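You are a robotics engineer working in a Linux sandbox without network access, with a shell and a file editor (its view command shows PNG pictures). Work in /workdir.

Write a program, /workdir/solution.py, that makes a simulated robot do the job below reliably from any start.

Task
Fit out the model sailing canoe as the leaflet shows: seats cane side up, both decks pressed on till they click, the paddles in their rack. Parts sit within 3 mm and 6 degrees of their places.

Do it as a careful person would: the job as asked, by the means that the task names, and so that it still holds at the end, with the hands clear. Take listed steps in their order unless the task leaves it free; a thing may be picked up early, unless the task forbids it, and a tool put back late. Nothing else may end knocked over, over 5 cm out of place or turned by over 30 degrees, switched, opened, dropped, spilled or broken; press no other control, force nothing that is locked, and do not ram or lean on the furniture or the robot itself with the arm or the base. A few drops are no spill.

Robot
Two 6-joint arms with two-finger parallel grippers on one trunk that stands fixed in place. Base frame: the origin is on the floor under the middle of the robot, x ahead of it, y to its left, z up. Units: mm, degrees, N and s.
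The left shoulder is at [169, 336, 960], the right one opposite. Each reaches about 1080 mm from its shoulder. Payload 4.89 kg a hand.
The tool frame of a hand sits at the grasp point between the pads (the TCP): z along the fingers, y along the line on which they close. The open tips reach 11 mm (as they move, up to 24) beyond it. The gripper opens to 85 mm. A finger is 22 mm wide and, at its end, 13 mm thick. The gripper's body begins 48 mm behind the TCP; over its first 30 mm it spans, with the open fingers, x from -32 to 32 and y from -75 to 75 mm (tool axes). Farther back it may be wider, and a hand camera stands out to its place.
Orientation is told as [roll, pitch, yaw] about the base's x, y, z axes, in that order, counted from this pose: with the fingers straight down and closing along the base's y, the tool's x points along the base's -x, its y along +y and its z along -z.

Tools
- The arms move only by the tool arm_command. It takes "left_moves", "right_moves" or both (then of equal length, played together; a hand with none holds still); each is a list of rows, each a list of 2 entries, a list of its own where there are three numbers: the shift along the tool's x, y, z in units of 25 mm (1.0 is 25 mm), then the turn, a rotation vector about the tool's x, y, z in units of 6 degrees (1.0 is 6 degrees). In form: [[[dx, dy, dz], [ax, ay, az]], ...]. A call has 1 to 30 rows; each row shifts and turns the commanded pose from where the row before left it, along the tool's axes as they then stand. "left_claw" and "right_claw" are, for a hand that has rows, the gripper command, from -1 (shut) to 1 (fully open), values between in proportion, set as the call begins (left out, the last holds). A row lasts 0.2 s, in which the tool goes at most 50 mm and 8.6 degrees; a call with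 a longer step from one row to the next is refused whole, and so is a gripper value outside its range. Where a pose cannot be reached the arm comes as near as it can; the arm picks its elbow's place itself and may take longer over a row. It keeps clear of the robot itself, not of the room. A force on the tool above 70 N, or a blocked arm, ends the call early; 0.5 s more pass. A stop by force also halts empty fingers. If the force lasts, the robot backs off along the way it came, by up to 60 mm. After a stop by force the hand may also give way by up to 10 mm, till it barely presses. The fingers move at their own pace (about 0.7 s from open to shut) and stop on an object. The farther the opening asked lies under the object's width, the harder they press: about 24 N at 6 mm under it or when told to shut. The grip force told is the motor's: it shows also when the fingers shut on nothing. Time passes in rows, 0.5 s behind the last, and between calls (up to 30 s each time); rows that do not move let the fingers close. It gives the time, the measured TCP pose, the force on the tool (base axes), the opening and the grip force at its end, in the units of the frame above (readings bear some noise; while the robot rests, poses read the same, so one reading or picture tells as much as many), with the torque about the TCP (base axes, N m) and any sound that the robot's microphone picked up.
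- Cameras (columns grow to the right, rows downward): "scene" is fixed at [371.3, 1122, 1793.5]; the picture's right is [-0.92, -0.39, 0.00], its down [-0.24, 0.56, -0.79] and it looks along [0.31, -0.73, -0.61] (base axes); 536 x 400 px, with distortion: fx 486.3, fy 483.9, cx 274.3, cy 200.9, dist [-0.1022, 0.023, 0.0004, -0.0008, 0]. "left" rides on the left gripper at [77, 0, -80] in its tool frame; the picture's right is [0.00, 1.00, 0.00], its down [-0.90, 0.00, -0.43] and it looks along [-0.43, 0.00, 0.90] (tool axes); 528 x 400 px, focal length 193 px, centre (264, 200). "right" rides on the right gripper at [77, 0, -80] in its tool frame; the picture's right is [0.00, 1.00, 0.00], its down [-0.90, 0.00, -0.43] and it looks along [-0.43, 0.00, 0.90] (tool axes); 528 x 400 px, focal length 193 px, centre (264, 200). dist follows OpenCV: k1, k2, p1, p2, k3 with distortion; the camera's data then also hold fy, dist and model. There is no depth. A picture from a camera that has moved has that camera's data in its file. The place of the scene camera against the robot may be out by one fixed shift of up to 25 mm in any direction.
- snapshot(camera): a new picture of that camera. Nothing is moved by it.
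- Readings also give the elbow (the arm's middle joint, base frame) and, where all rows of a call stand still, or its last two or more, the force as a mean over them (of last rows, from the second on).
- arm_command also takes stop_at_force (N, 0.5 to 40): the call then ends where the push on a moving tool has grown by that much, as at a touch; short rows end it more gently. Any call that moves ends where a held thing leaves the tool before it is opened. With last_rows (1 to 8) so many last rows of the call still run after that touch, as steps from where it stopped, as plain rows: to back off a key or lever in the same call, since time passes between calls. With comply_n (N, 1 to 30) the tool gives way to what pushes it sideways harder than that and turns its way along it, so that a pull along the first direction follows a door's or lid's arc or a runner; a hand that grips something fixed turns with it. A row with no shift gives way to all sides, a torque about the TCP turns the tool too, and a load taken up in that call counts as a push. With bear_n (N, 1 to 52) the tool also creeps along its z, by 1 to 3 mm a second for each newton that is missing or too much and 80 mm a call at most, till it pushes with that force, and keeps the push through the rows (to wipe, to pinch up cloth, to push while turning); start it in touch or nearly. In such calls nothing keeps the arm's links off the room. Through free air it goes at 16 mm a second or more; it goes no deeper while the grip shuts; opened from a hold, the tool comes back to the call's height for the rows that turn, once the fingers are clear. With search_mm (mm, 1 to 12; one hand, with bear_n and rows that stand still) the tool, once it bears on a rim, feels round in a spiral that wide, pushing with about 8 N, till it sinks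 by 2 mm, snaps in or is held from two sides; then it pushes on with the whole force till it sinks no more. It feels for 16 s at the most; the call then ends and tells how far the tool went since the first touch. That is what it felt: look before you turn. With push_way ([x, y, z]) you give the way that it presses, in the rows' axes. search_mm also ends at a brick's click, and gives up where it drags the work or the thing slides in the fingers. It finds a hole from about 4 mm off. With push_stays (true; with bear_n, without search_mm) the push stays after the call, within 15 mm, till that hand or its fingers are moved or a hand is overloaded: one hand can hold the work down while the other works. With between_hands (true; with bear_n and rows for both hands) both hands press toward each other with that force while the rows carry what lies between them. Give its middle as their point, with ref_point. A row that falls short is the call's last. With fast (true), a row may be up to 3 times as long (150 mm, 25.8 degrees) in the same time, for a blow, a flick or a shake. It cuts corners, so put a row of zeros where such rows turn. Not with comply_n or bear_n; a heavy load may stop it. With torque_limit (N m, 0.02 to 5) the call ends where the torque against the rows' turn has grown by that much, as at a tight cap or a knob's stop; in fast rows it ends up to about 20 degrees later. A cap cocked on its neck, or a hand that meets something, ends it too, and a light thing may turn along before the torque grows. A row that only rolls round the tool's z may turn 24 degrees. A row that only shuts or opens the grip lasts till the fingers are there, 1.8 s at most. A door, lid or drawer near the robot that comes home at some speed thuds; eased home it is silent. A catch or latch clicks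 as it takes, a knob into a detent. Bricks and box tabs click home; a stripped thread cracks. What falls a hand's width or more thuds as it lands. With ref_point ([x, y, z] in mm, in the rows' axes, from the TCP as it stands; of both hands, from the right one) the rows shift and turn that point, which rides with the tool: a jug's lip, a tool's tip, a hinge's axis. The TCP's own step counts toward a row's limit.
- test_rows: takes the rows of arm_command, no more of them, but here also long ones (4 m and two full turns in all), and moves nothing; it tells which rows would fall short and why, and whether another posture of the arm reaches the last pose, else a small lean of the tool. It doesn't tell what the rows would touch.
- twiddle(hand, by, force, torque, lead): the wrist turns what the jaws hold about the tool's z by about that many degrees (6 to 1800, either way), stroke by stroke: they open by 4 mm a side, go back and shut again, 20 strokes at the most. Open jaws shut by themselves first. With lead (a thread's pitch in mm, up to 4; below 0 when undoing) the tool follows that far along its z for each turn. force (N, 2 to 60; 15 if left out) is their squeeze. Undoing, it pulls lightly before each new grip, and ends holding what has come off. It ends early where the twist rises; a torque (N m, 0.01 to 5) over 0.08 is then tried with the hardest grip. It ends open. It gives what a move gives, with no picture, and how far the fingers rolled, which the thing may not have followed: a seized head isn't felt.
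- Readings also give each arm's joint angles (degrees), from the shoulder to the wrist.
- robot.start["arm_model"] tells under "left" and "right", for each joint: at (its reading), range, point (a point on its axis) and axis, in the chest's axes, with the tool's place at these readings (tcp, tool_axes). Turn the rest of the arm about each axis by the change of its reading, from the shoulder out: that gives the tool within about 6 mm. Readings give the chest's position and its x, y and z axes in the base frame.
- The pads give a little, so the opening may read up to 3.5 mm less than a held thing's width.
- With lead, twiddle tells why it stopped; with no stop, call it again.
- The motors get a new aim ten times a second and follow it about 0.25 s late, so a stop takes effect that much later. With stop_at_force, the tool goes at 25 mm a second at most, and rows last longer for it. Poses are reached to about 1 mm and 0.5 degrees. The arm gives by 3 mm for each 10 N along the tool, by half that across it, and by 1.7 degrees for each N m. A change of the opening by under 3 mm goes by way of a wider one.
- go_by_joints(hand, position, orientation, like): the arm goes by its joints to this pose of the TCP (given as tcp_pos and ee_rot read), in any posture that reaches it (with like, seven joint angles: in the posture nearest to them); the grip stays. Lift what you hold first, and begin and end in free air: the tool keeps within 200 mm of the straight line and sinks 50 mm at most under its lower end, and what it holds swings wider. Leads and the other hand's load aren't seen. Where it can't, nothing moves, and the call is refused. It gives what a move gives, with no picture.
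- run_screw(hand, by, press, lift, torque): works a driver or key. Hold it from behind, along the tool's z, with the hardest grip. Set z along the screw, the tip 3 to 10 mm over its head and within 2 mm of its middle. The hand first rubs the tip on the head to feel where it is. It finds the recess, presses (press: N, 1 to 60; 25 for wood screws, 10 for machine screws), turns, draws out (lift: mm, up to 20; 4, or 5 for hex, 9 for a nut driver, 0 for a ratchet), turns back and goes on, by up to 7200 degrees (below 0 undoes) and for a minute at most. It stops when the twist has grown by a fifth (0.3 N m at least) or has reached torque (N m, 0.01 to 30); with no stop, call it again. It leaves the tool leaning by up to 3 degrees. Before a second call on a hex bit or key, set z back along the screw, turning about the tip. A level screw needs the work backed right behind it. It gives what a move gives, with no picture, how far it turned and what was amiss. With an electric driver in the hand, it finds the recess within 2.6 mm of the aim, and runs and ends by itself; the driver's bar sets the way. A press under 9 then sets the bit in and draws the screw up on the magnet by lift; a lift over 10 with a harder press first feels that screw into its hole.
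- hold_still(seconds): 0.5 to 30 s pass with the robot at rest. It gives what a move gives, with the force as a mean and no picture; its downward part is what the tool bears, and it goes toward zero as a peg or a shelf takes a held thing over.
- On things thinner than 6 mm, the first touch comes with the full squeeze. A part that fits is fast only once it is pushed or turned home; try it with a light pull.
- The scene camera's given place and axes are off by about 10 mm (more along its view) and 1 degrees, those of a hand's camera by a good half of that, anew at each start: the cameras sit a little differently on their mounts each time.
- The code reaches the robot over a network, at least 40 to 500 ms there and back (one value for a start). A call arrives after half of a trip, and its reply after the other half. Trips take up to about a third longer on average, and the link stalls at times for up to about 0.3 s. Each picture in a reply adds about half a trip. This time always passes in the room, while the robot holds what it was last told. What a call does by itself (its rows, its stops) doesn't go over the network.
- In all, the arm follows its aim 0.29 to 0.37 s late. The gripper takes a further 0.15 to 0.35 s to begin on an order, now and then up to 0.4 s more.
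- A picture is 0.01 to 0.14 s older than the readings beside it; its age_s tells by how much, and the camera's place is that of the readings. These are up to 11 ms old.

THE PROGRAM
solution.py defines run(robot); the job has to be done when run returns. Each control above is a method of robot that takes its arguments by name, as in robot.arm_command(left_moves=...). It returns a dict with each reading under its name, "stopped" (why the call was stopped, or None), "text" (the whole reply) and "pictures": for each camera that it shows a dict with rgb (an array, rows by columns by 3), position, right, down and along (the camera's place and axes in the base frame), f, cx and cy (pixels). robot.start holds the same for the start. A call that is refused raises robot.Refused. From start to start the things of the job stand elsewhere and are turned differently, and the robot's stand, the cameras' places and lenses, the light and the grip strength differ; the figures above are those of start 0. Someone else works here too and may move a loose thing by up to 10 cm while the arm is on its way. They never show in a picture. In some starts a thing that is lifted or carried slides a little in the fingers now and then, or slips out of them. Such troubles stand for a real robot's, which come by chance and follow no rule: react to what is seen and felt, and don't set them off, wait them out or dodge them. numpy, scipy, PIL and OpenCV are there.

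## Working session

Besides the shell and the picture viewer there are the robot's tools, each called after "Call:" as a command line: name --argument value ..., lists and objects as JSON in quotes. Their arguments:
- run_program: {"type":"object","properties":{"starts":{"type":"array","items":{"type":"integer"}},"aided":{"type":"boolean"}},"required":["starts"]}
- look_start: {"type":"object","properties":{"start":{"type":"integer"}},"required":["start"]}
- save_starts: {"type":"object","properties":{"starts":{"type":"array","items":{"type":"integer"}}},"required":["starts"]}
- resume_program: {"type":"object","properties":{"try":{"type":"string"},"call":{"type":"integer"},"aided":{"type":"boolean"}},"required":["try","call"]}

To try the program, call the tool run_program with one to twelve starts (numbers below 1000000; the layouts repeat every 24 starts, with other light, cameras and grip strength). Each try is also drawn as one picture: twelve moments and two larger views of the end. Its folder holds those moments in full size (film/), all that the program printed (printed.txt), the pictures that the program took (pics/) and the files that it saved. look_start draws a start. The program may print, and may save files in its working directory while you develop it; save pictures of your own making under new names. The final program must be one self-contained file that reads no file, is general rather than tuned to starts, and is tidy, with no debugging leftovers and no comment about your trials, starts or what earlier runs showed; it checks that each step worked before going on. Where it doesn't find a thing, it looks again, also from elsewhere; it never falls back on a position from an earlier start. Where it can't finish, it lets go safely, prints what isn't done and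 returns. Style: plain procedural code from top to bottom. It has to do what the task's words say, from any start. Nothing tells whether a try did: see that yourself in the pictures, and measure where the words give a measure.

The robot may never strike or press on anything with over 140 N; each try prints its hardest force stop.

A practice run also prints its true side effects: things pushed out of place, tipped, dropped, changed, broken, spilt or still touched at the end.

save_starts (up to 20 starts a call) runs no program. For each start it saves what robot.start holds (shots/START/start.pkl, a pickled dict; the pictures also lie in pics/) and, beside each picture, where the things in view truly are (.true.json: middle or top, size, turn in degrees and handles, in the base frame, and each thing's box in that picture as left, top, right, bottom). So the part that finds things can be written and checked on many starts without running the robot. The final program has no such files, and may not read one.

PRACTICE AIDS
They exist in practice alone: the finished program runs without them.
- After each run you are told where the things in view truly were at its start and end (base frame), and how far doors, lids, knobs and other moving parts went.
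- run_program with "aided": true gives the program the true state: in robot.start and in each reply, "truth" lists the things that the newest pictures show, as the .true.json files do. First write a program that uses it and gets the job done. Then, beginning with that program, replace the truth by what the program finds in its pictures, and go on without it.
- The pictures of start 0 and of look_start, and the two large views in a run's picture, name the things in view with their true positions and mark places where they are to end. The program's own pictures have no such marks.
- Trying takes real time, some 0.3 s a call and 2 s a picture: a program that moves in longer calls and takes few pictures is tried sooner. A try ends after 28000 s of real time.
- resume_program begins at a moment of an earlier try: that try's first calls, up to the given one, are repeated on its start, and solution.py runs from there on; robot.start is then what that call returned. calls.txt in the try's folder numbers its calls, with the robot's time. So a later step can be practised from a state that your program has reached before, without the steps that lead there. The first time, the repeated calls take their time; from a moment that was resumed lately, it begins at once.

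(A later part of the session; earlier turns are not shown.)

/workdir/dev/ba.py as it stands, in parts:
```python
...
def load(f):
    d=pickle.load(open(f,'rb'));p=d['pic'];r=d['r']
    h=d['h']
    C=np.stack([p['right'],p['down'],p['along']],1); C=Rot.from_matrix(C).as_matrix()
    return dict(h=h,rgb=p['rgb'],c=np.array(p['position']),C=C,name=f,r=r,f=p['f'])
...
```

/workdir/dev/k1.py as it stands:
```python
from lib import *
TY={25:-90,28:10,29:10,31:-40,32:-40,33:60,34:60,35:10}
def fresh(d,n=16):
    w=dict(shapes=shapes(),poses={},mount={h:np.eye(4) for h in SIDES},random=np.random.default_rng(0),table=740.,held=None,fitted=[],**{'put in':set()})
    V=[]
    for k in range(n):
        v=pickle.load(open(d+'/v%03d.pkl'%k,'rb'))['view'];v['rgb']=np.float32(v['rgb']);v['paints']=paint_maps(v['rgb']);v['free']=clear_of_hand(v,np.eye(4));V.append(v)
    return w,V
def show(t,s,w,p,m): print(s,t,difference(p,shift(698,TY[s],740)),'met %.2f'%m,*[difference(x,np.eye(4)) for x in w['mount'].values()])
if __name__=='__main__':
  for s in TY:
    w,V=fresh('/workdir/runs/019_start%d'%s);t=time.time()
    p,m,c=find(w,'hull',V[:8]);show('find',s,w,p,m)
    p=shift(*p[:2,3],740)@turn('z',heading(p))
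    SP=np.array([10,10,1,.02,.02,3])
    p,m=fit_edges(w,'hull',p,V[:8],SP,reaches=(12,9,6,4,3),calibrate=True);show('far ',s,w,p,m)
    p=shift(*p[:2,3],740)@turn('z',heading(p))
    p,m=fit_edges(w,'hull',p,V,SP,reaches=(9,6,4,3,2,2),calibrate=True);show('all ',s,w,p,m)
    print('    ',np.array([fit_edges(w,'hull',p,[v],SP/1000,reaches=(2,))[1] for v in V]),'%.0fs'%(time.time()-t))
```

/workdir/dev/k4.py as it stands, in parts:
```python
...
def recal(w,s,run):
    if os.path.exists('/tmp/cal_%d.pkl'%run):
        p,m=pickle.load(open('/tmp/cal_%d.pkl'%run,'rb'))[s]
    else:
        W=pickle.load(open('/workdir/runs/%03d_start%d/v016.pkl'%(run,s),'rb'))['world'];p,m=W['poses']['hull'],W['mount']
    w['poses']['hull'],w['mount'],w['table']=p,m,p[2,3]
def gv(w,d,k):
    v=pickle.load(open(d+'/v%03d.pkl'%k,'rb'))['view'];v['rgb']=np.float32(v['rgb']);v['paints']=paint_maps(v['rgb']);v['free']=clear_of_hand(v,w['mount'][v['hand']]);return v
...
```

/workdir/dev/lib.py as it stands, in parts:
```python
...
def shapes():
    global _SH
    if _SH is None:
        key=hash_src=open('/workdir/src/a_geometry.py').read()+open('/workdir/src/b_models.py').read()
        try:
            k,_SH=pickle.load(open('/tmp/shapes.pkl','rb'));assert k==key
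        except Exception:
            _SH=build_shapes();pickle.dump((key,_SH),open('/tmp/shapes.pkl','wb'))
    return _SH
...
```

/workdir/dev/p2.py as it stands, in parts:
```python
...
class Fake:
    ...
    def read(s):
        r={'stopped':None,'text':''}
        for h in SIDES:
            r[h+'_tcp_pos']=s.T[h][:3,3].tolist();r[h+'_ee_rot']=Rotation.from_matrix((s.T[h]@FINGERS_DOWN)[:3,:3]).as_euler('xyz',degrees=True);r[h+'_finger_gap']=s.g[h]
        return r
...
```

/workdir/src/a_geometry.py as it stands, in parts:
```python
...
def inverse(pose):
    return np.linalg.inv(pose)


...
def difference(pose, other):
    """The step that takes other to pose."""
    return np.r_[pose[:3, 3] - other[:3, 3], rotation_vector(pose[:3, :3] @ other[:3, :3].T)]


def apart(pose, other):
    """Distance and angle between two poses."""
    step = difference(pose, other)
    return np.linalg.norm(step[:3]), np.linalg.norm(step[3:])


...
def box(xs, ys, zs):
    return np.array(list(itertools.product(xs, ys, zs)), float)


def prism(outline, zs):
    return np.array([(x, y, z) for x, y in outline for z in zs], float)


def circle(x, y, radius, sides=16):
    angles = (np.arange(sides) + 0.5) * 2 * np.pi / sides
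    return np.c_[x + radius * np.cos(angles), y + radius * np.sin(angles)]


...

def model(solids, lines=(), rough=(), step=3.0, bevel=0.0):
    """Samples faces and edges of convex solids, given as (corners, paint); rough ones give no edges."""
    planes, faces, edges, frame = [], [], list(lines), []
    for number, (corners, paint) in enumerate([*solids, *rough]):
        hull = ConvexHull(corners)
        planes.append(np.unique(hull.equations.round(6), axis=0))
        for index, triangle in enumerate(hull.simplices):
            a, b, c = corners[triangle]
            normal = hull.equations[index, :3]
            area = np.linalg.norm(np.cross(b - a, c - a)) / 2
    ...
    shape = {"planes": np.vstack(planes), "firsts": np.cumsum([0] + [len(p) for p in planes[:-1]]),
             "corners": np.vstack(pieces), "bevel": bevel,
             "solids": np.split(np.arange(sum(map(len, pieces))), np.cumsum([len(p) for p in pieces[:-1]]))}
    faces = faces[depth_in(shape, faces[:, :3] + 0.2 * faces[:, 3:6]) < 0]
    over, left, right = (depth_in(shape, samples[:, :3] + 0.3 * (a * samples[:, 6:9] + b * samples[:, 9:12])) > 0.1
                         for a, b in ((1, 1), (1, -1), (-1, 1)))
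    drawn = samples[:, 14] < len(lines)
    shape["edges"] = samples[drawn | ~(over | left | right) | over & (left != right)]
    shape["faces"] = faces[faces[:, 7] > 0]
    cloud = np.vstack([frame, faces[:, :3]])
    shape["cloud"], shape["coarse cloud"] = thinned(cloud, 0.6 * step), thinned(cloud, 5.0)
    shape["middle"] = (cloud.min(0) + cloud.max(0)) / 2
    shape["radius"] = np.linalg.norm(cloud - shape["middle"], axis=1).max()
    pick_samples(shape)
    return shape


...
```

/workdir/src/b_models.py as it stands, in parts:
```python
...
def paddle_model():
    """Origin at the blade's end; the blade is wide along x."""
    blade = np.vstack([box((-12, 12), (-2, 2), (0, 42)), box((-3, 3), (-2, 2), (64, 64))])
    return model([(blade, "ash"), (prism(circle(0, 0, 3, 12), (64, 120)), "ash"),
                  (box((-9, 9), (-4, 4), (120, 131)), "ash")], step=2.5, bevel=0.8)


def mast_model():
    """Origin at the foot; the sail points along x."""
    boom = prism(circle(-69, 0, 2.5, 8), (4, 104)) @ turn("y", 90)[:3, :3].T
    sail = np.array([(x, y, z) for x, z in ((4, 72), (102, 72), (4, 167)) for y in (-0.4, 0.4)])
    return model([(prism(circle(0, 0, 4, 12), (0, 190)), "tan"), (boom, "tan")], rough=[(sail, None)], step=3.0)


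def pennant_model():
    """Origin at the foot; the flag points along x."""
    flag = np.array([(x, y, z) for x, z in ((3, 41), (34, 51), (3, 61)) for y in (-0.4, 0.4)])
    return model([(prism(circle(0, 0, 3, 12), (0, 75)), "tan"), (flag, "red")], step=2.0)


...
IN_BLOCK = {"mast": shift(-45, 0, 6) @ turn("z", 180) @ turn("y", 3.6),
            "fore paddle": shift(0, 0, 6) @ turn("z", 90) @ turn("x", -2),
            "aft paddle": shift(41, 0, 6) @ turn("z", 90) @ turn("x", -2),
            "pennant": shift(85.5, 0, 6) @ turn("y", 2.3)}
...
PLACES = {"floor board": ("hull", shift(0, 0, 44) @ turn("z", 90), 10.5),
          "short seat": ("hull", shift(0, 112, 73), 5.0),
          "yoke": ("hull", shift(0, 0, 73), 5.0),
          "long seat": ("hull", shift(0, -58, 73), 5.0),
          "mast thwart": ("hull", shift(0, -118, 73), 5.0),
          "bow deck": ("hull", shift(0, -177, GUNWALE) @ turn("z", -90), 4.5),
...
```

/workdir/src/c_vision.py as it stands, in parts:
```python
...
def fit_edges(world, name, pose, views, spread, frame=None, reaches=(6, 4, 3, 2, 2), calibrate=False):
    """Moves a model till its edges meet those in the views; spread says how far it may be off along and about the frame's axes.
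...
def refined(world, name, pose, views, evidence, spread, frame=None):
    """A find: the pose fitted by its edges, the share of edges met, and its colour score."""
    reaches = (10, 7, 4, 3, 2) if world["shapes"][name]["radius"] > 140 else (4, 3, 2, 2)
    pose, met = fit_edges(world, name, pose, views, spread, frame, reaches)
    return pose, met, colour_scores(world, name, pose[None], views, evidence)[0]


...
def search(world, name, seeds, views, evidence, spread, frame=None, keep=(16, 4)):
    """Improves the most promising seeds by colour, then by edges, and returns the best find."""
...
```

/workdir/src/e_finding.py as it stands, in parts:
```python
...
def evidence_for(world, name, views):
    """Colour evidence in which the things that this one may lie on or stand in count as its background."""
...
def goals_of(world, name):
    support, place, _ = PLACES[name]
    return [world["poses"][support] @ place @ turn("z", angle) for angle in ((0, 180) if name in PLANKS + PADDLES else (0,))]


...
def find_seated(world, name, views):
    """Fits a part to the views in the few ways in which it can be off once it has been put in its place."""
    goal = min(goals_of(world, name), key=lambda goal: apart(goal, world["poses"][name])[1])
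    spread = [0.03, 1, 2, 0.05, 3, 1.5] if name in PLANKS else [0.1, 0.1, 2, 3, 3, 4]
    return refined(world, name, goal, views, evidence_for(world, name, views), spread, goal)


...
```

```bash
cd /workdir; python3 - <<'E'
def sub(f,a,b):
    s=open(f).read();assert s.count(a)==1,(f,a,s.count(a));open(f,'w').write(s.replace(a,b))
sub('src/b_models.py','''    return model([(blade, "ash"), (prism(circle(0, 0, 3, 12), (64, 120)), "ash"),
                  (box((-9, 9), (-4, 4), (120, 131)), "ash")], step=2.5, bevel=0.8)''','''    handle = np.vstack([box((-x, x), (-y, y), (125.5 - z, 125.5 + z)) for x, y, z in ((9, 2.5, 4), (7.5, 4, 4), (7.5, 2.5, 5.5))])
    return model([(blade, "ash"), (prism(circle(0, 0, 3, 12), (64, 120)), "ash"), (handle, "ash")], step=2.5, bevel=0.5, sunk=30)''')
sub('src/b_models.py','rough=[(sail, None)], step=3.0)','rough=[(sail, None)], step=3.0, sunk=40)')
sub('src/b_models.py','(flag, "red")], step=2.0)','(flag, "red")], step=2.0, sunk=16)')
sub('src/a_geometry.py','''def model(solids, lines=(), rough=(), step=3.0, bevel=0.0):
    """Samples faces and edges of convex solids, given as (corners, paint); rough ones give no edges."""''','''def model(solids, lines=(), rough=(), step=3.0, bevel=0.0, sunk=-np.inf):
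    """Samples faces and edges of convex solids, given as (corners, paint).

    Rough solids give no edges; faces below the height sunk mostly stand in a hole and give no colour.
    """''')
sub('src/a_geometry.py','shape["faces"] = faces[faces[:, 7] > 0]','shape["faces"] = faces[(faces[:, 7] > 0) & (faces[:, 2] > sunk)]')
E
cd dev; cat > k8.py <<'E'
from k4 import *
import collections
def one(s):
    d='/workdir/runs/%03d_start%d'%(run,s);w,V=fresh(d,0);recal(w,s,run);o=[];H0=w['poses']['hull']
    L=open(d+'/log.txt').read().split('\n')
    for i,l in enumerate(L):
        m=re.search(r'p(\d+)\] seated ([a-z ]+) \[.*\[(\d+), (\d+).*\]$',l)
        if m and ('=====' in L[i+1] or m[2] in IN_BLOCK):
            n=m[2];k=int(m[4]);W=pickle.load(open(d+'/v%03d.pkl'%k,'rb'))['world']
            w['poses']={**W['poses'],'hull':H0};w['fitted']=W['fitted']
            C=[gv(w,d,int(m[3])),gv(w,d,k)];H,hm=fit_edges(w,'hull',H0,C,[1,1,1,.01,.01,.1],reaches=(3,2,2));w['poses']['hull']=H
            r0=find_seated(w,n,C)
            g=min(goals_of(w,n),key=lambda g:apart(g,r0[0])[1]);r=refined(w,n,r0[0],C,evidence_for(w,n,C),[1,1,1,2,2,2])
            o.append((n,s,difference(inverse(H)@r[0],inverse(H)@g),r[1:],difference(inverse(H)@r0[0],inverse(H)@g),difference(H,H0)[:3],hm))
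    return o
with Pool(2) as p: R=sum(p.map(one,[25,28,29,31,33,34,35]),[])
for n in PLACES:
    for r in R:
        if r[0]==n and not (n=='mast' and r[3][0]<0): print(n[:10].ljust(10),r[1],r[2].round(1),'%.2f/%.2f'%r[3],'seated',r[4].round(1),'hull',r[5].round(1),'%.2f'%r[6])
E
export OMP_NUM_THREADS=1 OPENBLAS_NUM_THREADS=1; python3 k8.py 19
```

```text
floor boar 25 [ 0.6 -0.5 -1.5  0.8  0.1  0.4] 0.82/0.76 seated [ 0.6 -0.  -1.4  0.3  0.   0.3] hull [-0.1  0.2  0. ] 0.81
floor boar 28 [-0.4  0.3 -0.1  0.1 -0.8  0.4] 0.81/0.60 seated [-0.4  0.  -0.   0.2 -0.   0.4] hull [ 0.2 -0.1 -0. ] 0.85
floor boar 29 [ 0.7 -0.7 -1.  -0.3  0.6  0. ] 0.83/0.84 seated [ 0.6 -0.  -0.8 -0.5  0.   0.1] hull [ 0.2 -0.   0. ] 0.90
floor boar 31 [-0.6 -0.9  0.3 -0.2 -1.7 -0. ] 0.75/0.64 seated [-0.7 -0.   0.4 -0.5 -0.  -0.1] hull [0.  0.4 0.3] 0.83
floor boar 33 [-0.5 -0.1 -0.6 -0.2 -0.3 -0. ] 0.82/0.83 seated [-0.5 -0.  -0.6 -0.3 -0.  -0. ] hull [-0.4  0.3  0.2] 0.88
floor boar 34 [ 0.5 -0.5 -0.8  0.  -0.1  0.1] 0.82/0.85 seated [ 0.5 -0.  -0.8 -0.4 -0.   0. ] hull [0.2 0.2 0.6] 0.88
floor boar 35 [ 0.7  0.2 -0.5 -0.2 -0.3 -0.1] 0.81/0.84 seated [ 0.6  0.  -0.4  0.  -0.   0. ] hull [ 0.2 -0.  -0.1] 0.87
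short seat 25 [-0.7  0.5 -0.   0.7 -0.1  0.2] 0.78/0.83 seated [-0.   0.4  0.3  0.   1.9  0.3] hull [ 0.2  0.  -0.3] 0.87
short seat 28 [ 0.4 -0.3 -0.5  0.  -0.7  0.2] 0.77/0.77 seated [ 0.  -0.3 -0.4 -0.  -0.8  0.1] hull [ 0.1 -0.   0.1] 0.85
short seat 29 [ 0.   0.1 -0.6 -0.4 -1.  -0.3] 0.79/0.64 seated [ 0.   0.1 -0.6 -0.  -1.  -0.3] hull [ 0.2 -0.3 -0.1] 0.89
short seat 31 [-0.  -0.3  0.2 -0.3 -0.1  0. ] 0.70/0.82 seated [-0.  -0.3  0.2 -0.  -0.1  0. ] hull [-0.3 -0.3 -0.2] 0.85
short seat 33 [-0.3 -0.2  0.4  1.4  1.2  0.4] 0.81/0.77 seated [-0.  -0.2  0.4  0.   1.6  0.3] hull [-0.1  0.2  0.1] 0.87
short seat 34 [ 0.2  0.   0.7 -0.1  0.2  0. ] 0.76/0.82 seated [ 0.  -0.   0.7  0.  -0.1  0. ] hull [ 0.1 -0.   0. ] 0.86
yoke       25 [ 0.1 -0.1  1.3 -1.  -1.9  0.1] 0.56/0.55 seated [ 0.  -0.1  1.3 -0.  -1.8  0.1] hull [ 0.1  0.2 -0.3] 0.87
yoke       29 [-0.3 -0.3 -0.1 -0.6 -0.5  0.4] 0.70/0.54 seated [-0.  -0.3 -0.1  0.  -0.4  0.4] hull [ 0.4  0.  -0.1] 0.89
yoke       31 [ 1.2  0.6  0.6 -1.1 -1.1 -0.1] 0.57/0.50 seated [ 0.   0.6  0.8 -0.  -2.1 -0.1] hull [-0.3 -0.4 -0.3] 0.84
yoke       33 [ 0.7  0.3  0.1 -0.2 -0.7  0.1] 0.64/0.57 seated [ 0.   0.3  0.1  0.  -0.4  0.1] hull [-0.4  0.2 -0. ] 0.88
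yoke       34 [ 0.1  0.3  1.3 -0.4 -2.2 -0. ] 0.57/0.57 seated [ 0.   0.3  1.3  0.  -2.1 -0. ] hull [-0.3  0.   0.1] 0.91
long seat  25 [ 0.3  0.   0.3  0.7 -0.3  0.1] 0.79/0.81 seated [ 0.   0.   0.3  0.  -0.7  0.1] hull [ 0.1  0.2 -0.2] 0.87
long seat  31 [-0.8 -0.2  0.4  0.7 -0.5  0.1] 0.72/0.85 seated [-0.  -0.2  0.3  0.   0.5  0.1] hull [-0.4  0.2  0.1] 0.87
long seat  33 [ 0.3 -0.2 -0.2  1.5 -0.9  0.1] 0.76/0.78 seated [ 0.  -0.2 -0.2  0.  -1.2  0. ] hull [-0.3  0.1 -0.2] 0.88
mast thwar 25 [-0.   0.1  0.5 -1.1  0.5 -0.2] 0.68/0.60 seated [-0.   0.1  0.4 -0.   0.5 -0.2] hull [-0.6 -0.1 -0. ] 0.91
mast thwar 31 [-0.1 -0.5  0.4  0.8  0.7  0.5] 0.66/0.60 seated [-0.  -0.6  0.4  0.   0.6  0.5] hull [-0.4 -0.1 -0.3] 0.86
mast thwar 33 [-0.6  0.2  1.8  0.8  3.5  0. ] 0.72/0.53 seated [-0.   0.2  1.5  0.   2.4 -0. ] hull [-0.3  0.1  0.1] 0.86
bow deck   25 [-3.7  0.7 -3.9 -0.1  0.6 -1.3] 0.49/0.28 seated [-0.  -0.  -2.7 -0.9  1.2 -1.2] hull [-1.6 -0.7 -2.1] 0.35
bow deck   31 [-0.  -0.5 -0.5  0.4  0.4 -0.1] 0.61/0.64 seated [-0.  -0.1 -0.1  0.7 -0.   0. ] hull [-0.2  0.2  0.3] 0.88
bow deck   33 [ 0.1 -0.2 -0.2  0.1  0.4 -0.1] 0.71/0.70 seated [ 0.  -0.   0.   0.2  0.6 -0.1] hull [-0.5  0.3  0.2] 0.86
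stern deck 25 [ 1.7 -3.   1.5  1.2  0.7 -0.9] 0.76/0.63 seated [ 0.  -0.   1.8  6.7  3.4  3.1] hull [ 0.  -1.4 -1.7] 0.39
stern deck 31 [ 0.   0.  -0.3 -0.8 -0.2 -2. ] 0.79/0.65 seated [ 0.   0.  -0.3 -0.8 -0.2 -1.9] hull [-0.1 -0.1 -0.4] 0.81
stern deck 33 [-0.3  0.2  0.1 -0.2  0.5  0.3] 0.72/0.56 seated [-0.1  0.   0.  -0.6  0.1  0. ] hull [ 0.1  0.  -0.2] 0.90
aft paddle 25 [ 1.5 -1.1  0.4  2.6 -2.4 -0.8] 0.69/0.69 seated [ 0.  -0.   1.3  1.  -1.  -1.3] hull [-1.1 -0.7 -0.6] 0.37
aft paddle 33 [-0.6  0.1 -1.  -0.2  3.5 -0. ] 0.82/0.60 seated [-0.   0.  -1.  -0.3  3.1 -0.2] hull [ 0.3 -0.3  0.1] 0.81
fore paddl 33 [-0.7 -0.1 -0.4 -0.1  3.3  0.1] 0.82/0.54 seated [-0.   0.  -0.3 -0.1  2.9  0.3] hull [ 0.1 -0.2  0.1] 0.84
mast       33 [-0.6 -0.4  0.8 -2.1  0.4 -1.9] 0.46/0.01 seated [ 0.   0.   0.5 -1.1  0.5  0.4] hull [ 0.   0.2 -0.1] 0.85
```

```bash
cd /workdir && ls -la . src dev | head -120 && cat build.sh && wc -l src/*.py
```

```text
.:
total 132
drwxr-xr-x 10 agent agent  4096 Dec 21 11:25 .
drwxr-xr-x 22 root  root   4096 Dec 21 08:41 ..
drwxr-xr-x  2 agent agent  4096 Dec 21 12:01 __pycache__
-rwxr-xr-x  1 agent agent   198 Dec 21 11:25 build.sh
drwxr-xr-x  2 agent agent  4096 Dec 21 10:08 data
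drwxr-xr-x  2 agent agent  4096 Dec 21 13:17 dev
drwxr-xr-x  2 agent agent  4096 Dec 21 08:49 pics
drwxr-xr-x 51 agent agent  4096 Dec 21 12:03 runs
drwxr-xr-x 26 agent agent  4096 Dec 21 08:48 shots
-rw-r--r--  1 agent agent   560 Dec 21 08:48 show_truth.py
-rw-r--r--  1 agent agent 78511 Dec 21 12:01 solution.py
drwxr-xr-x  2 agent agent  4096 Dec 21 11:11 src
drwxr-xr-x  3 agent agent  4096 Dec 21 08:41 start0
-rw-r--r--  1 agent agent   709 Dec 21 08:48 tab.py

dev:
total 340
drwxr-xr-x  2 agent agent  4096 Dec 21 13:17 .
drwxr-xr-x 10 agent agent  4096 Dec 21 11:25 ..
-rw-r--r--  1 agent agent   293 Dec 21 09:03 E4.pkl
-rw-r--r--  1 agent agent  2961 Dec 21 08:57 ba.py
-rw-r--r--  1 agent agent   942 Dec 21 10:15 c1.py
-rw-r--r--  1 agent agent  1480 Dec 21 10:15 c2.py
-rw-r--r--  1 agent agent   506 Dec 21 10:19 c3.py
-rw-r--r--  1 agent agent  2145 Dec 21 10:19 c4.py
-rw-r--r--  1 agent agent  1752 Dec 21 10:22 c5.py
-rw-r--r--  1 agent agent   819 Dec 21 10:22 c6.py
-rw-r--r--  1 agent agent 12352 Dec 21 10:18 cal.pkl
-rw-r--r--  1 agent agent  4309 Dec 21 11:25 collector.py
-rw-r--r--  1 agent agent  1578 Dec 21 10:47 d_survey_old.py
-rw-r--r--  1 agent agent  1091 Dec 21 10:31 f1.py
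-rw-r--r--  1 agent agent   645 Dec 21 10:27 f2.py
-rw-r--r--  1 agent agent  2090 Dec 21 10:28 f3.py
-rw-r--r--  1 agent agent   535 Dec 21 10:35 f4.py
-rw-r--r--  1 agent agent  1150 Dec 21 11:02 f5.py
-rw-r--r--  1 agent agent  1054 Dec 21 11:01 f6.py
-rw-r--r--  1 agent agent   167 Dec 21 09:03 h1.py
-rw-r--r--  1 agent agent   339 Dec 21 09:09 h2.py
-rw-r--r--  1 agent agent   792 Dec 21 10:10 h3.py
-rw-r--r--  1 agent agent  1106 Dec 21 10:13 h4.py
-rw-r--r--  1 agent agent  1187 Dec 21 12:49 k1.py
-rw-r--r--  1 agent agent   782 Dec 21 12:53 k2.py
-rw-r--r--  1 agent agent   509 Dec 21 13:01 k3.py
-rw-r--r--  1 agent agent  2827 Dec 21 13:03 k4.py
-rw-r--r--  1 agent agent   583 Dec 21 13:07 k5.py
-rw-r--r--  1 agent agent  1508 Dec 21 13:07 k6.py
-rw-r--r--  1 agent agent  1070 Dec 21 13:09 k7.py
-rw-r--r--  1 agent agent  1215 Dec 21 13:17 k8.py
-rwxr-xr-x  1 agent agent   392 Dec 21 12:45 lg.sh
-rw-r--r--  1 agent agent  5123 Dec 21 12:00 lib.py
-rw-r--r--  1 agent agent   747 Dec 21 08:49 mont.py
-rw-r--r--  1 agent agent  3339 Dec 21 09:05 motion.py
-rw-r--r--  1 agent agent  2636 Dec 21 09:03 ortho.py
-rw-r--r--  1 agent agent  1005 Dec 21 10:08 ov.py
-rw-r--r--  1 agent agent   766 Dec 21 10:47 p1.py
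-rw-r--r--  1 agent agent  2672 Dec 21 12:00 p2.py
-rw-r--r--  1 agent agent  2651 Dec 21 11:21 p2prof.py
-rw-r--r--  1 agent agent  1159 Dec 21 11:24 p3.py
-rw-r--r--  1 agent agent 62407 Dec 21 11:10 poses.pkl
-rw-r--r--  1 agent agent  3195 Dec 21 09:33 proto.py
-rw-r--r--  1 agent agent  4170 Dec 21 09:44 proto2.py
-rw-r--r--  1 agent agent   318 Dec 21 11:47 s1.py
-rw-r--r--  1 agent agent  2026 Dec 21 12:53 s10.py
-rw-r--r--  1 agent agent   439 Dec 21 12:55 s11.py
-rw-r--r--  1 agent agent  1181 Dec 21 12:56 s12.py
-rw-r--r--  1 agent agent   527 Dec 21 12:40 s2.py
-rw-r--r--  1 agent agent  1029 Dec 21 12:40 s3.py
-rw-r--r--  1 agent agent  1227 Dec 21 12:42 s4.py
-rw-r--r--  1 agent agent   333 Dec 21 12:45 s5.py
-rw-r--r--  1 agent agent   306 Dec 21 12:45 s6.py
-rw-r--r--  1 agent agent   646 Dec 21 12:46 s7.py
-rw-r--r--  1 agent agent   364 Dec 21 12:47 s8.py
-rw-r--r--  1 agent agent   869 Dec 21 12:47 s9.py
-rw-r--r--  1 agent agent   920 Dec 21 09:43 t.py
-rw-r--r--  1 agent agent   748 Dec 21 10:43 t1.py
-rw-r--r--  1 agent agent   618 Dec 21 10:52 t2.py
-rw-r--r--  1 agent agent   549 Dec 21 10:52 t3.py
-rw-r--r--  1 agent agent   735 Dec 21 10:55 t4.py
-rw-r--r--  1 agent agent   706 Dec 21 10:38 top.py
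-rw-r--r--  1 agent agent  3787 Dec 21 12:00 wrap.py
-rw-r--r--  1 agent agent  1203 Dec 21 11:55 x_settle.py

src:
total 100
drwxr-xr-x  2 agent agent  4096 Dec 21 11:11 .
drwxr-xr-x 10 agent agent  4096 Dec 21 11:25 ..
-rw-r--r--  1 agent agent  7996 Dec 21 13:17 a_geometry.py
-rw-r--r--  1 agent agent  8764 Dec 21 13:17 b_models.py
-rw-r--r--  1 agent agent 16885 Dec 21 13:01 c_vision.py
-rw-r--r--  1 agent agent 12714 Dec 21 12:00 d_arms.py
-rw-r--r--  1 agent agent 13759 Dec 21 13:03 e_finding.py
-rw-r--r--  1 agent agent  7853 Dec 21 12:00 f_planning.py
-rw-r--r--  1 agent agent  8223 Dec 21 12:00 g_job.py
#!/bin/sh
cd /workdir
cat src/[a-y]_*.py > solution.py
[ "$1" = dev ] && cat dev/wrap.py >> solution.py
[ -n "$2" ] && cat "$2" >> solution.py
python3 -m py_compile solution.py && wc -l solution.py
  190 src/a_geometry.py
  157 src/b_models.py
  289 src/c_vision.py
  249 src/d_arms.py
  279 src/e_finding.py
  148 src/f_planning.py
  180 src/g_job.py
 1492 total
```

```bash
cd /workdir && cat src/a_geometry.py src/b_models.py
```

```text
"""Fits out the model sailing canoe, in the order of its leaflet.

Every thing on the table has a small model made of convex solids. The hand cameras find each
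model by its colours and then fit its edges; a planner picks grips and paths that the arms can
reach and that touch nothing. Lengths are in mm, angles in degrees, poses are 4 x 4 matrices.
"""
import functools
import itertools

import cv2
import numpy as np
from scipy.spatial import ConvexHull, cKDTree
from scipy.spatial.transform import Rotation


# ---------------------------------------------------------------- poses

def shift(x=0.0, y=0.0, z=0.0):
    pose = np.eye(4)
    pose[:3, 3] = x, y, z
    return pose


def spin(vector):
    pose = np.eye(4)
    pose[:3, :3] = Rotation.from_rotvec(np.radians(vector)).as_matrix()
    return pose


def turn(axis, degrees):
    return spin(np.eye(3)["xyz".index(axis)] * degrees)


def inverse(pose):
    return np.linalg.inv(pose)


def moved(pose, points):
    return np.asarray(points, float) @ pose[:3, :3].T + pose[:3, 3]


def rotation_vector(matrix):
    return Rotation.from_matrix(matrix[:3, :3]).as_rotvec(degrees=True)


def nudged(pose, step):
    """The pose shifted by step[:3] and turned about its own origin by step[3:], in base axes."""
    result = spin(step[3:]) @ pose
    result[:3, 3] = pose[:3, 3] + step[:3]
    return result


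def difference(pose, other):
    """The step that takes other to pose."""
    return np.r_[pose[:3, 3] - other[:3, 3], rotation_vector(pose[:3, :3] @ other[:3, :3].T)]


def apart(pose, other):
    """Distance and angle between two poses."""
    step = difference(pose, other)
    return np.linalg.norm(step[:3]), np.linalg.norm(step[3:])


def heading(pose):
    return np.degrees(np.arctan2(pose[1, 0], pose[0, 0]))


def unit(vectors):
    return vectors / np.maximum(np.linalg.norm(vectors, axis=-1, keepdims=True), 1e-9)


# ---------------------------------------------------------------- models

def box(xs, ys, zs):
    return np.array(list(itertools.product(xs, ys, zs)), float)


def prism(outline, zs):
    return np.array([(x, y, z) for x, y in outline for z in zs], float)


def circle(x, y, radius, sides=16):
    angles = (np.arange(sides) + 0.5) * 2 * np.pi / sides
    return np.c_[x + radius * np.cos(angles), y + radius * np.sin(angles)]


def rectangle(x0, x1, y0, y1):
    return np.array([(x0, y0), (x1, y0), (x1, y1), (x0, y1)], float)


def spaced(start, end, step):
    count = max(1, int(round(np.linalg.norm(end - start) / step)))
    return start + (np.arange(count)[:, None] + 0.5) / count * (end - start)


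def thinned(points, cell):
    return points[np.unique((points / cell).round(), axis=0, return_index=True)[1]]


def line(points, z, paint, closed=True, rim=False):
    """Edges of a level patch whose paint lies left of the points; a rim counts only as an outline."""
    points = np.c_[points, np.full(len(points), z)]
    ends = np.roll(points, -1, 0) if closed else points[1:]
    up = np.array([0.0, 0.0, 1.0])
    return [(a, b, up, unit(np.cross(b - a, up)) if rim else up, paint, "round" if rim else "patch")
            for a, b in zip(points, ends)]


def model(solids, lines=(), rough=(), step=3.0, bevel=0.0, sunk=-np.inf):
    """Samples faces and edges of convex solids, given as (corners, paint).

    Rough solids give no edges; faces below the height sunk mostly stand in a hole and give no colour.
    """
    planes, faces, edges, frame = [], [], list(lines), []
    for number, (corners, paint) in enumerate([*solids, *rough]):
        hull = ConvexHull(corners)
        planes.append(np.unique(hull.equations.round(6), axis=0))
        for index, triangle in enumerate(hull.simplices):
            a, b, c = corners[triangle]
            normal = hull.equations[index, :3]
            area = np.linalg.norm(np.cross(b - a, c - a)) / 2
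            count = int(np.ceil(area / step ** 2))
            mix = (0.3 + np.outer(np.arange(count), [0.754878, 0.569840])) % 1
            mix = np.where(mix.sum(1, keepdims=True) > 1, 1 - mix, mix)
            faces += [(*point, *normal, area / count, PAINTS.index(paint)) for point in a + mix @ [b - a, c - a]]
            for side, neighbour in enumerate(hull.neighbors[index]):
                other = hull.equations[neighbour, :3]
                if neighbour > index and normal @ other < 0.9999:
                    start, end = corners[np.delete(triangle, side)]
                    if np.cross(end - start, normal) @ other < 0:
                        start, end = end, start
                    frame += [start, end, *spaced(start, end, step)]
                    if number < len(solids):
                        edges.append((start, end, normal, other, paint, "sharp" if normal @ other < 0.7 else "round"))
    samples = np.array([(*point, *unit(end - start), *left, *right, PAINTS.index(paint), EDGE_KINDS.index(kind), number)
                        for number, (start, end, left, right, paint, kind) in enumerate(edges)
                        for point in spaced(start, end, 0.7 * step)]).reshape(-1, 15)
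    faces, frame, pieces = np.array(faces), np.array(frame), [corners for corners, _ in [*solids, *rough]]
    shape = {"planes": np.vstack(planes), "firsts": np.cumsum([0] + [len(p) for p in planes[:-1]]),
             "corners": np.vstack(pieces), "bevel": bevel,
             "solids": np.split(np.arange(sum(map(len, pieces))), np.cumsum([len(p) for p in pieces[:-1]]))}
    faces = faces[depth_in(shape, faces[:, :3] + 0.2 * faces[:, 3:6]) < 0]
    over, left, right = (depth_in(shape, samples[:, :3] + 0.3 * (a * samples[:, 6:9] + b * samples[:, 9:12])) > 0.1
                         for a, b in ((1, 1), (1, -1), (-1, 1)))
    drawn = samples[:, 14] < len(lines)
    shape["edges"] = samples[drawn | ~(over | left | right) | over & (left != right)]
    shape["faces"] = faces[(faces[:, 7] > 0) & (faces[:, 2] > sunk)]
    cloud = np.vstack([frame, faces[:, :3]])
    shape["cloud"], shape["coarse cloud"] = thinned(cloud, 0.6 * step), thinned(cloud, 5.0)
    shape["middle"] = (cloud.min(0) + cloud.max(0)) / 2
    shape["radius"] = np.linalg.norm(cloud - shape["middle"], axis=1).max()
    pick_samples(shape)
    return shape


def pick_samples(shape, count=110):
    """A few faces, evenly by area, and a few edges: enough to score a pose by colour."""
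    area = np.cumsum(shape["faces"][:, 6])
    shape["few faces"] = shape["faces"][np.searchsorted(area, (np.arange(count) + 0.5) / count * area[-1])]
    edges = shape["edges"][shape["edges"][:, 13] < 2]
    edges = edges[~hidden_by(shape, np.eye(4), np.array([0, 0, -9000.0]), halo_of(edges))]
    shape["few edges"] = edges[np.linspace(0, len(edges) - 1, count).astype(int)]


def halo_of(edges):
    """Points a little outside the edges."""
    return edges[:, :3] + 3.5 * unit(edges[:, 6:9] + edges[:, 9:12])


def depth_in(shape, points):
    """How deep each point lies in the shape; negative outside it."""
    heights = points @ shape["planes"][:, :3].T + shape["planes"][:, 3]
    return -np.maximum.reduceat(heights, shape["firsts"], axis=1).min(1)


def hidden_by(shape, pose, eye, points):
    """Which points the shape hides from the eye."""
    back = inverse(pose)
    points, eye = moved(back, points), moved(back, eye)
    near = np.linalg.norm(np.cross(unit(points - eye), shape["middle"] - eye), axis=1) < shape["radius"]
    normals, offsets = shape["planes"][:, :3], shape["planes"][:, 3] + 0.25
    at_point, at_eye = points[near] @ normals.T + offsets, normals @ eye + offsets
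    crossing = at_point / np.where(np.abs(at_point - at_eye) < 1e-9, 1e-9, at_point - at_eye)
    enter = np.where(at_point > 0, np.where(at_eye > 0, 2.0, crossing), 0.0)
    leave = np.where((at_eye > 0) & (at_point <= 0), crossing, 1.0)
    hidden = np.zeros(len(points), bool)
    hidden[near] = (np.maximum.reduceat(enter, shape["firsts"], axis=1)
                    < np.minimum.reduceat(leave, shape["firsts"], axis=1)).any(1)
    return hidden


# ---------------------------------------------------------------- the kit

PAINTS = [None, "table", "tan", "brown", "brass", "blue", "ash", "cedar", "white", "red", "dark"]
EDGE_KINDS = ["sharp", "round", "patch"]
TABLE_HEIGHT = 740.0
WORK_AREA = np.array([(560, -800), (1250, 700)])
GUNWALE = 74.0


def beam(y):
    """Half the hull's width at the gunwale, y from its middle."""
    return 46.0 * (1 - (np.abs(y) / 228.2) ** 2.4)


def hull_model():
    """Origin on the table under the hull's middle; x points to the rack, y to the stern."""
    rough, lines = [], []
    section = [(0.0, 39.5), (0.5, 39.5), (0.78, 43.0), (0.94, 54.0), (1.0, 70.0)]
    for side, y0 in itertools.product((-1, 1), range(-150, 150, 50)):
        for (f0, z0), (f1, z1) in zip(section, section[1:]):
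            rough.append((np.array([(side * (f * (beam(y) - 2.3) + out * f), y, z - out * (1.01 - f))
                                    for y in (y0, y0 + 50) for f, z in ((f0, z0), (f1, z1)) for out in (0, 3.5)]), "cedar"))
        rough.append((prism([(side * (beam(y) + out), y) for y in (y0, y0 + 50) for out in (-2.2, 2)], (70, GUNWALE)), "brown"))
    for end in (-1, 1):
        ys = end * np.linspace(150, 209, 6)
        rough.append((prism([(side * (beam(y) - 2.4), y) for y in ys for side in (-1, 1)], (72, GUNWALE)), "tan"))
        rough.append((prism([(side * (beam(y) + 2), y) for y in ys for side in (-1, 1)], (48, GUNWALE - 0.1)), "brown"))
        rough.append((box((-4.5, 4.5), (end * 167, end * 187), (GUNWALE, 78.5)), "tan"))
        rough.append((np.array([(x, end * y, z) for x in (-4, 4) for y, z in ((210, 50), (210, 76), (228, 98), (237, 95), (228, 60))]), "brown"))
        rough.append((prism(circle(0, end * 55, 2.2, 6), (39.5, 50)), "brass"))
        plate = [(-end * (beam(y) - 2.4), y) for y in ys[::-1]] + [(end * (beam(y) - 2.4), y) for y in ys]
        lines += line(np.array(plate), GUNWALE, "tan", closed=False)
        ys = end * np.linspace(-210, 210, 29)
        lines += line(np.c_[end * (beam(ys) + 2), ys], GUNWALE, "brown", closed=False, rim=True)
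    for y in (48, 112):
        lines += line(rectangle(79.5, 84.5, y - 12.5, y + 12.5), 35.5, "dark")
    lines += line(circle(0, -118, 5.0, 8)[::-1], 49.2, "tan")
    for xs, ys, zs, paint in (((-9.8, 9.8), (-127.8, -108.2), (39.5, 49.2), "tan"),
                              ((-47.7, 96.7), (-149.6, 149.6), (0, 17.0), "white")):
        rough.append((box(xs, ys, zs), paint))
        lines += line(rectangle(*xs, *ys), zs[1], paint, rim=True)
    shape = model([(box((73.3, 90.7), (20.4, 139.6), (17.0, 35.5)), "brown")], lines, rough, step=4.0)
    faces = shape["faces"][shape["faces"][:, 5] > 0.5]
    shape["faces"] = faces[~hidden_by(shape, np.eye(4), np.array([0, 0, 900.0]), faces[:, :3])]
    pick_samples(shape, 250)
    pockets = [(box((side * x, side * beam(y)), (y - half, y + half), (60, GUNWALE)), "cedar") for side in (-1, 1)
               for x, y, half in ((26, 112, 16.5), (38, 0, 10.5), (34.5, -58, 16.5), (24.5, -118, 13.5))]
    shape["cloud"] = np.vstack([shape["cloud"], model(pockets, step=4.0)["cloud"]])
    return shape


def plank_model(length, width, thickness, paint, bevel, holes=(), radius=0.0):
    """Origin in the middle; x runs along it."""
    solid = box((-length / 2, length / 2), (-width / 2, width / 2), (-thickness / 2, thickness / 2))
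    lines = [edge for x in holes for edge in line(circle(x, 0, radius, 8)[::-1], thickness / 2, paint)]
    return model([(solid, paint)], lines, step=2.5, bevel=bevel)


def deck_model(knob):
    """Origin under the knob; x points to the narrow end."""
    outline = [(y - 177, side * (beam(y) + 2)) for y in (151, 179, 207) for side in (-1, 1)]
    return model([(prism(outline, (0.2, 7.9)), "brown"), (prism(circle(0, 0, knob), (7.9, 24)), "brass")],
                 step=2.5, bevel=1.3)


def paddle_model():
    """Origin at the blade's end; the blade is wide along x."""
    blade = np.vstack([box((-12, 12), (-2, 2), (0, 42)), box((-3, 3), (-2, 2), (64, 64))])
    handle = np.vstack([box((-x, x), (-y, y), (125.5 - z, 125.5 + z)) for x, y, z in ((9, 2.5, 4), (7.5, 4, 4), (7.5, 2.5, 5.5))])
    return model([(blade, "ash"), (prism(circle(0, 0, 3, 12), (64, 120)), "ash"), (handle, "ash")], step=2.5, bevel=0.5, sunk=30)


def mast_model():
    """Origin at the foot; the sail points along x."""
    boom = prism(circle(-69, 0, 2.5, 8), (4, 104)) @ turn("y", 90)[:3, :3].T
    sail = np.array([(x, y, z) for x, z in ((4, 72), (102, 72), (4, 167)) for y in (-0.4, 0.4)])
    return model([(prism(circle(0, 0, 4, 12), (0, 190)), "tan"), (boom, "tan")], rough=[(sail, None)], step=3.0, sunk=40)


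def pennant_model():
    """Origin at the foot; the flag points along x."""
    flag = np.array([(x, y, z) for x, z in ((3, 41), (34, 51), (3, 61)) for y in (-0.4, 0.4)])
    return model([(prism(circle(0, 0, 3, 12), (0, 75)), "tan"), (flag, "red")], step=2.0, sunk=16)


def rest_model():
    rails = [(box((-140, 140), (y - 3, y + 3), (6, 16)), "blue") for y in (-24, 24)]
    return model([(box((-140, 140), (-40, 40), (1, 6)), "blue"), *rails], step=4.0)


def block_model():
    return model([(box((-110, 110), (-30, 30), (0, 22)), "blue")], step=4.0)


def leaflet_model():
    """A tent card; its printed side faces -x."""
    front, whole = (np.array([(x, y, z) for x, z in section for y in (-210, 210)]) for section in
                    (((-96, 0), (57, 265), (58, 263), (-94, 0)), ((-93, 0), (58, 262), (96, 0))))
    shape = model([(front, "white")], rough=[(whole, None)], step=10.0)
    shape["faces"] = shape["faces"][shape["faces"][:, 3] < 0]
    pick_samples(shape)
    return shape


def gripper_boxes(gap):
    """Middles and half sizes of the boxes that make up a hand, in its tool frame."""
    tip, inner = finger_tip(gap), gap / 2
    outer = min(inner + 44, 76)
    sided = [(11, inner, inner + 7, tip - 37.5, tip), (11, inner, inner + 13.5, tip - 37.5, tip - 6),
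             (19.5, inner, inner + 14, tip - 60, tip - 38), (13.5, inner, inner + 22, tip - 60, tip - 37),
             (13.5, inner, inner + 32, tip - 60, tip - 44), (15, inner, outer, tip - 80, tip - 54),
             (19.5, 20, max(outer, 68), -95, tip - 72)]
    spans = [(-x, x, *sorted((side * y0, side * y1)), z0, z1) for x, y0, y1, z0, z1 in sided for side in (-1, 1)]
    spans += [(-32, 32, -40, 40, -103, -48), (-56, -32, -19, 19, -120, -83), (38, 99, -15, 15, -120, -83),
              (-40, 40, -40, 40, -200, -103)]
    spans = np.array(spans, float).reshape(-1, 3, 2)
    return spans.mean(2), (spans[..., 1] - spans[..., 0]) / 2


def finger_tip(gap):
    """How far the finger tips reach beyond the TCP."""
    return float(np.interp(gap, [0, 14, 25, 34, 42, 64, 85], [24.2, 24.2, 23.8, 23.1, 22.1, 17.8, 10.6]))


def build_shapes():
    paddle = paddle_model()
    return {"hull": hull_model(), "rest": rest_model(), "block": block_model(), "leaflet": leaflet_model(),
            "floor board": plank_model(149.6, 25.7, 9, "tan", 0.6, (-55, 55), 3.15),
            "short seat": plank_model(62.7, 25.9, 8, "tan", 1.3), "long seat": plank_model(79, 25.9, 8, "tan", 1.3),
            "yoke": plank_model(85.7, 14, 8, "brown", 1.5), "mast thwart": plank_model(61, 20, 8, "brown", 1.2, (0,), 5.2),
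            "bow deck": deck_model(7.5), "stern deck": deck_model(8.0),
            "fore paddle": paddle, "aft paddle": paddle, "mast": mast_model(), "pennant": pennant_model()}


# How the tall parts stand in their block.
IN_BLOCK = {"mast": shift(-45, 0, 6) @ turn("z", 180) @ turn("y", 3.6),
            "fore paddle": shift(0, 0, 6) @ turn("z", 90) @ turn("x", -2),
            "aft paddle": shift(41, 0, 6) @ turn("z", 90) @ turn("x", -2),
            "pennant": shift(85.5, 0, 6) @ turn("y", 2.3)}


# Each part in the leaflet's order: what it goes on, its pose there, and how far it sinks in.
PLACES = {"floor board": ("hull", shift(0, 0, 44) @ turn("z", 90), 10.5),
          "short seat": ("hull", shift(0, 112, 73), 5.0),
          "yoke": ("hull", shift(0, 0, 73), 5.0),
          "long seat": ("hull", shift(0, -58, 73), 5.0),
          "mast thwart": ("hull", shift(0, -118, 73), 5.0),
          "bow deck": ("hull", shift(0, -177, GUNWALE) @ turn("z", -90), 4.5),
          "stern deck": ("hull", shift(0, 177, GUNWALE) @ turn("z", 90), 4.5),
          "aft paddle": ("hull", shift(82, 112, 20.5) @ turn("z", 90), 15.0),
          "fore paddle": ("hull", shift(82, 48, 20.5) @ turn("z", 90), 15.0),
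          "mast": ("hull", shift(0, -118, 40) @ turn("z", 90), 37.0),
          "pennant": ("stern deck", shift(0, 0, 10), 14.0)}
PLANKS = ["floor board", "long seat", "short seat", "yoke", "mast thwart"]
DECKS = ["bow deck", "stern deck"]
PADDLES = ["fore paddle", "aft paddle"]
```

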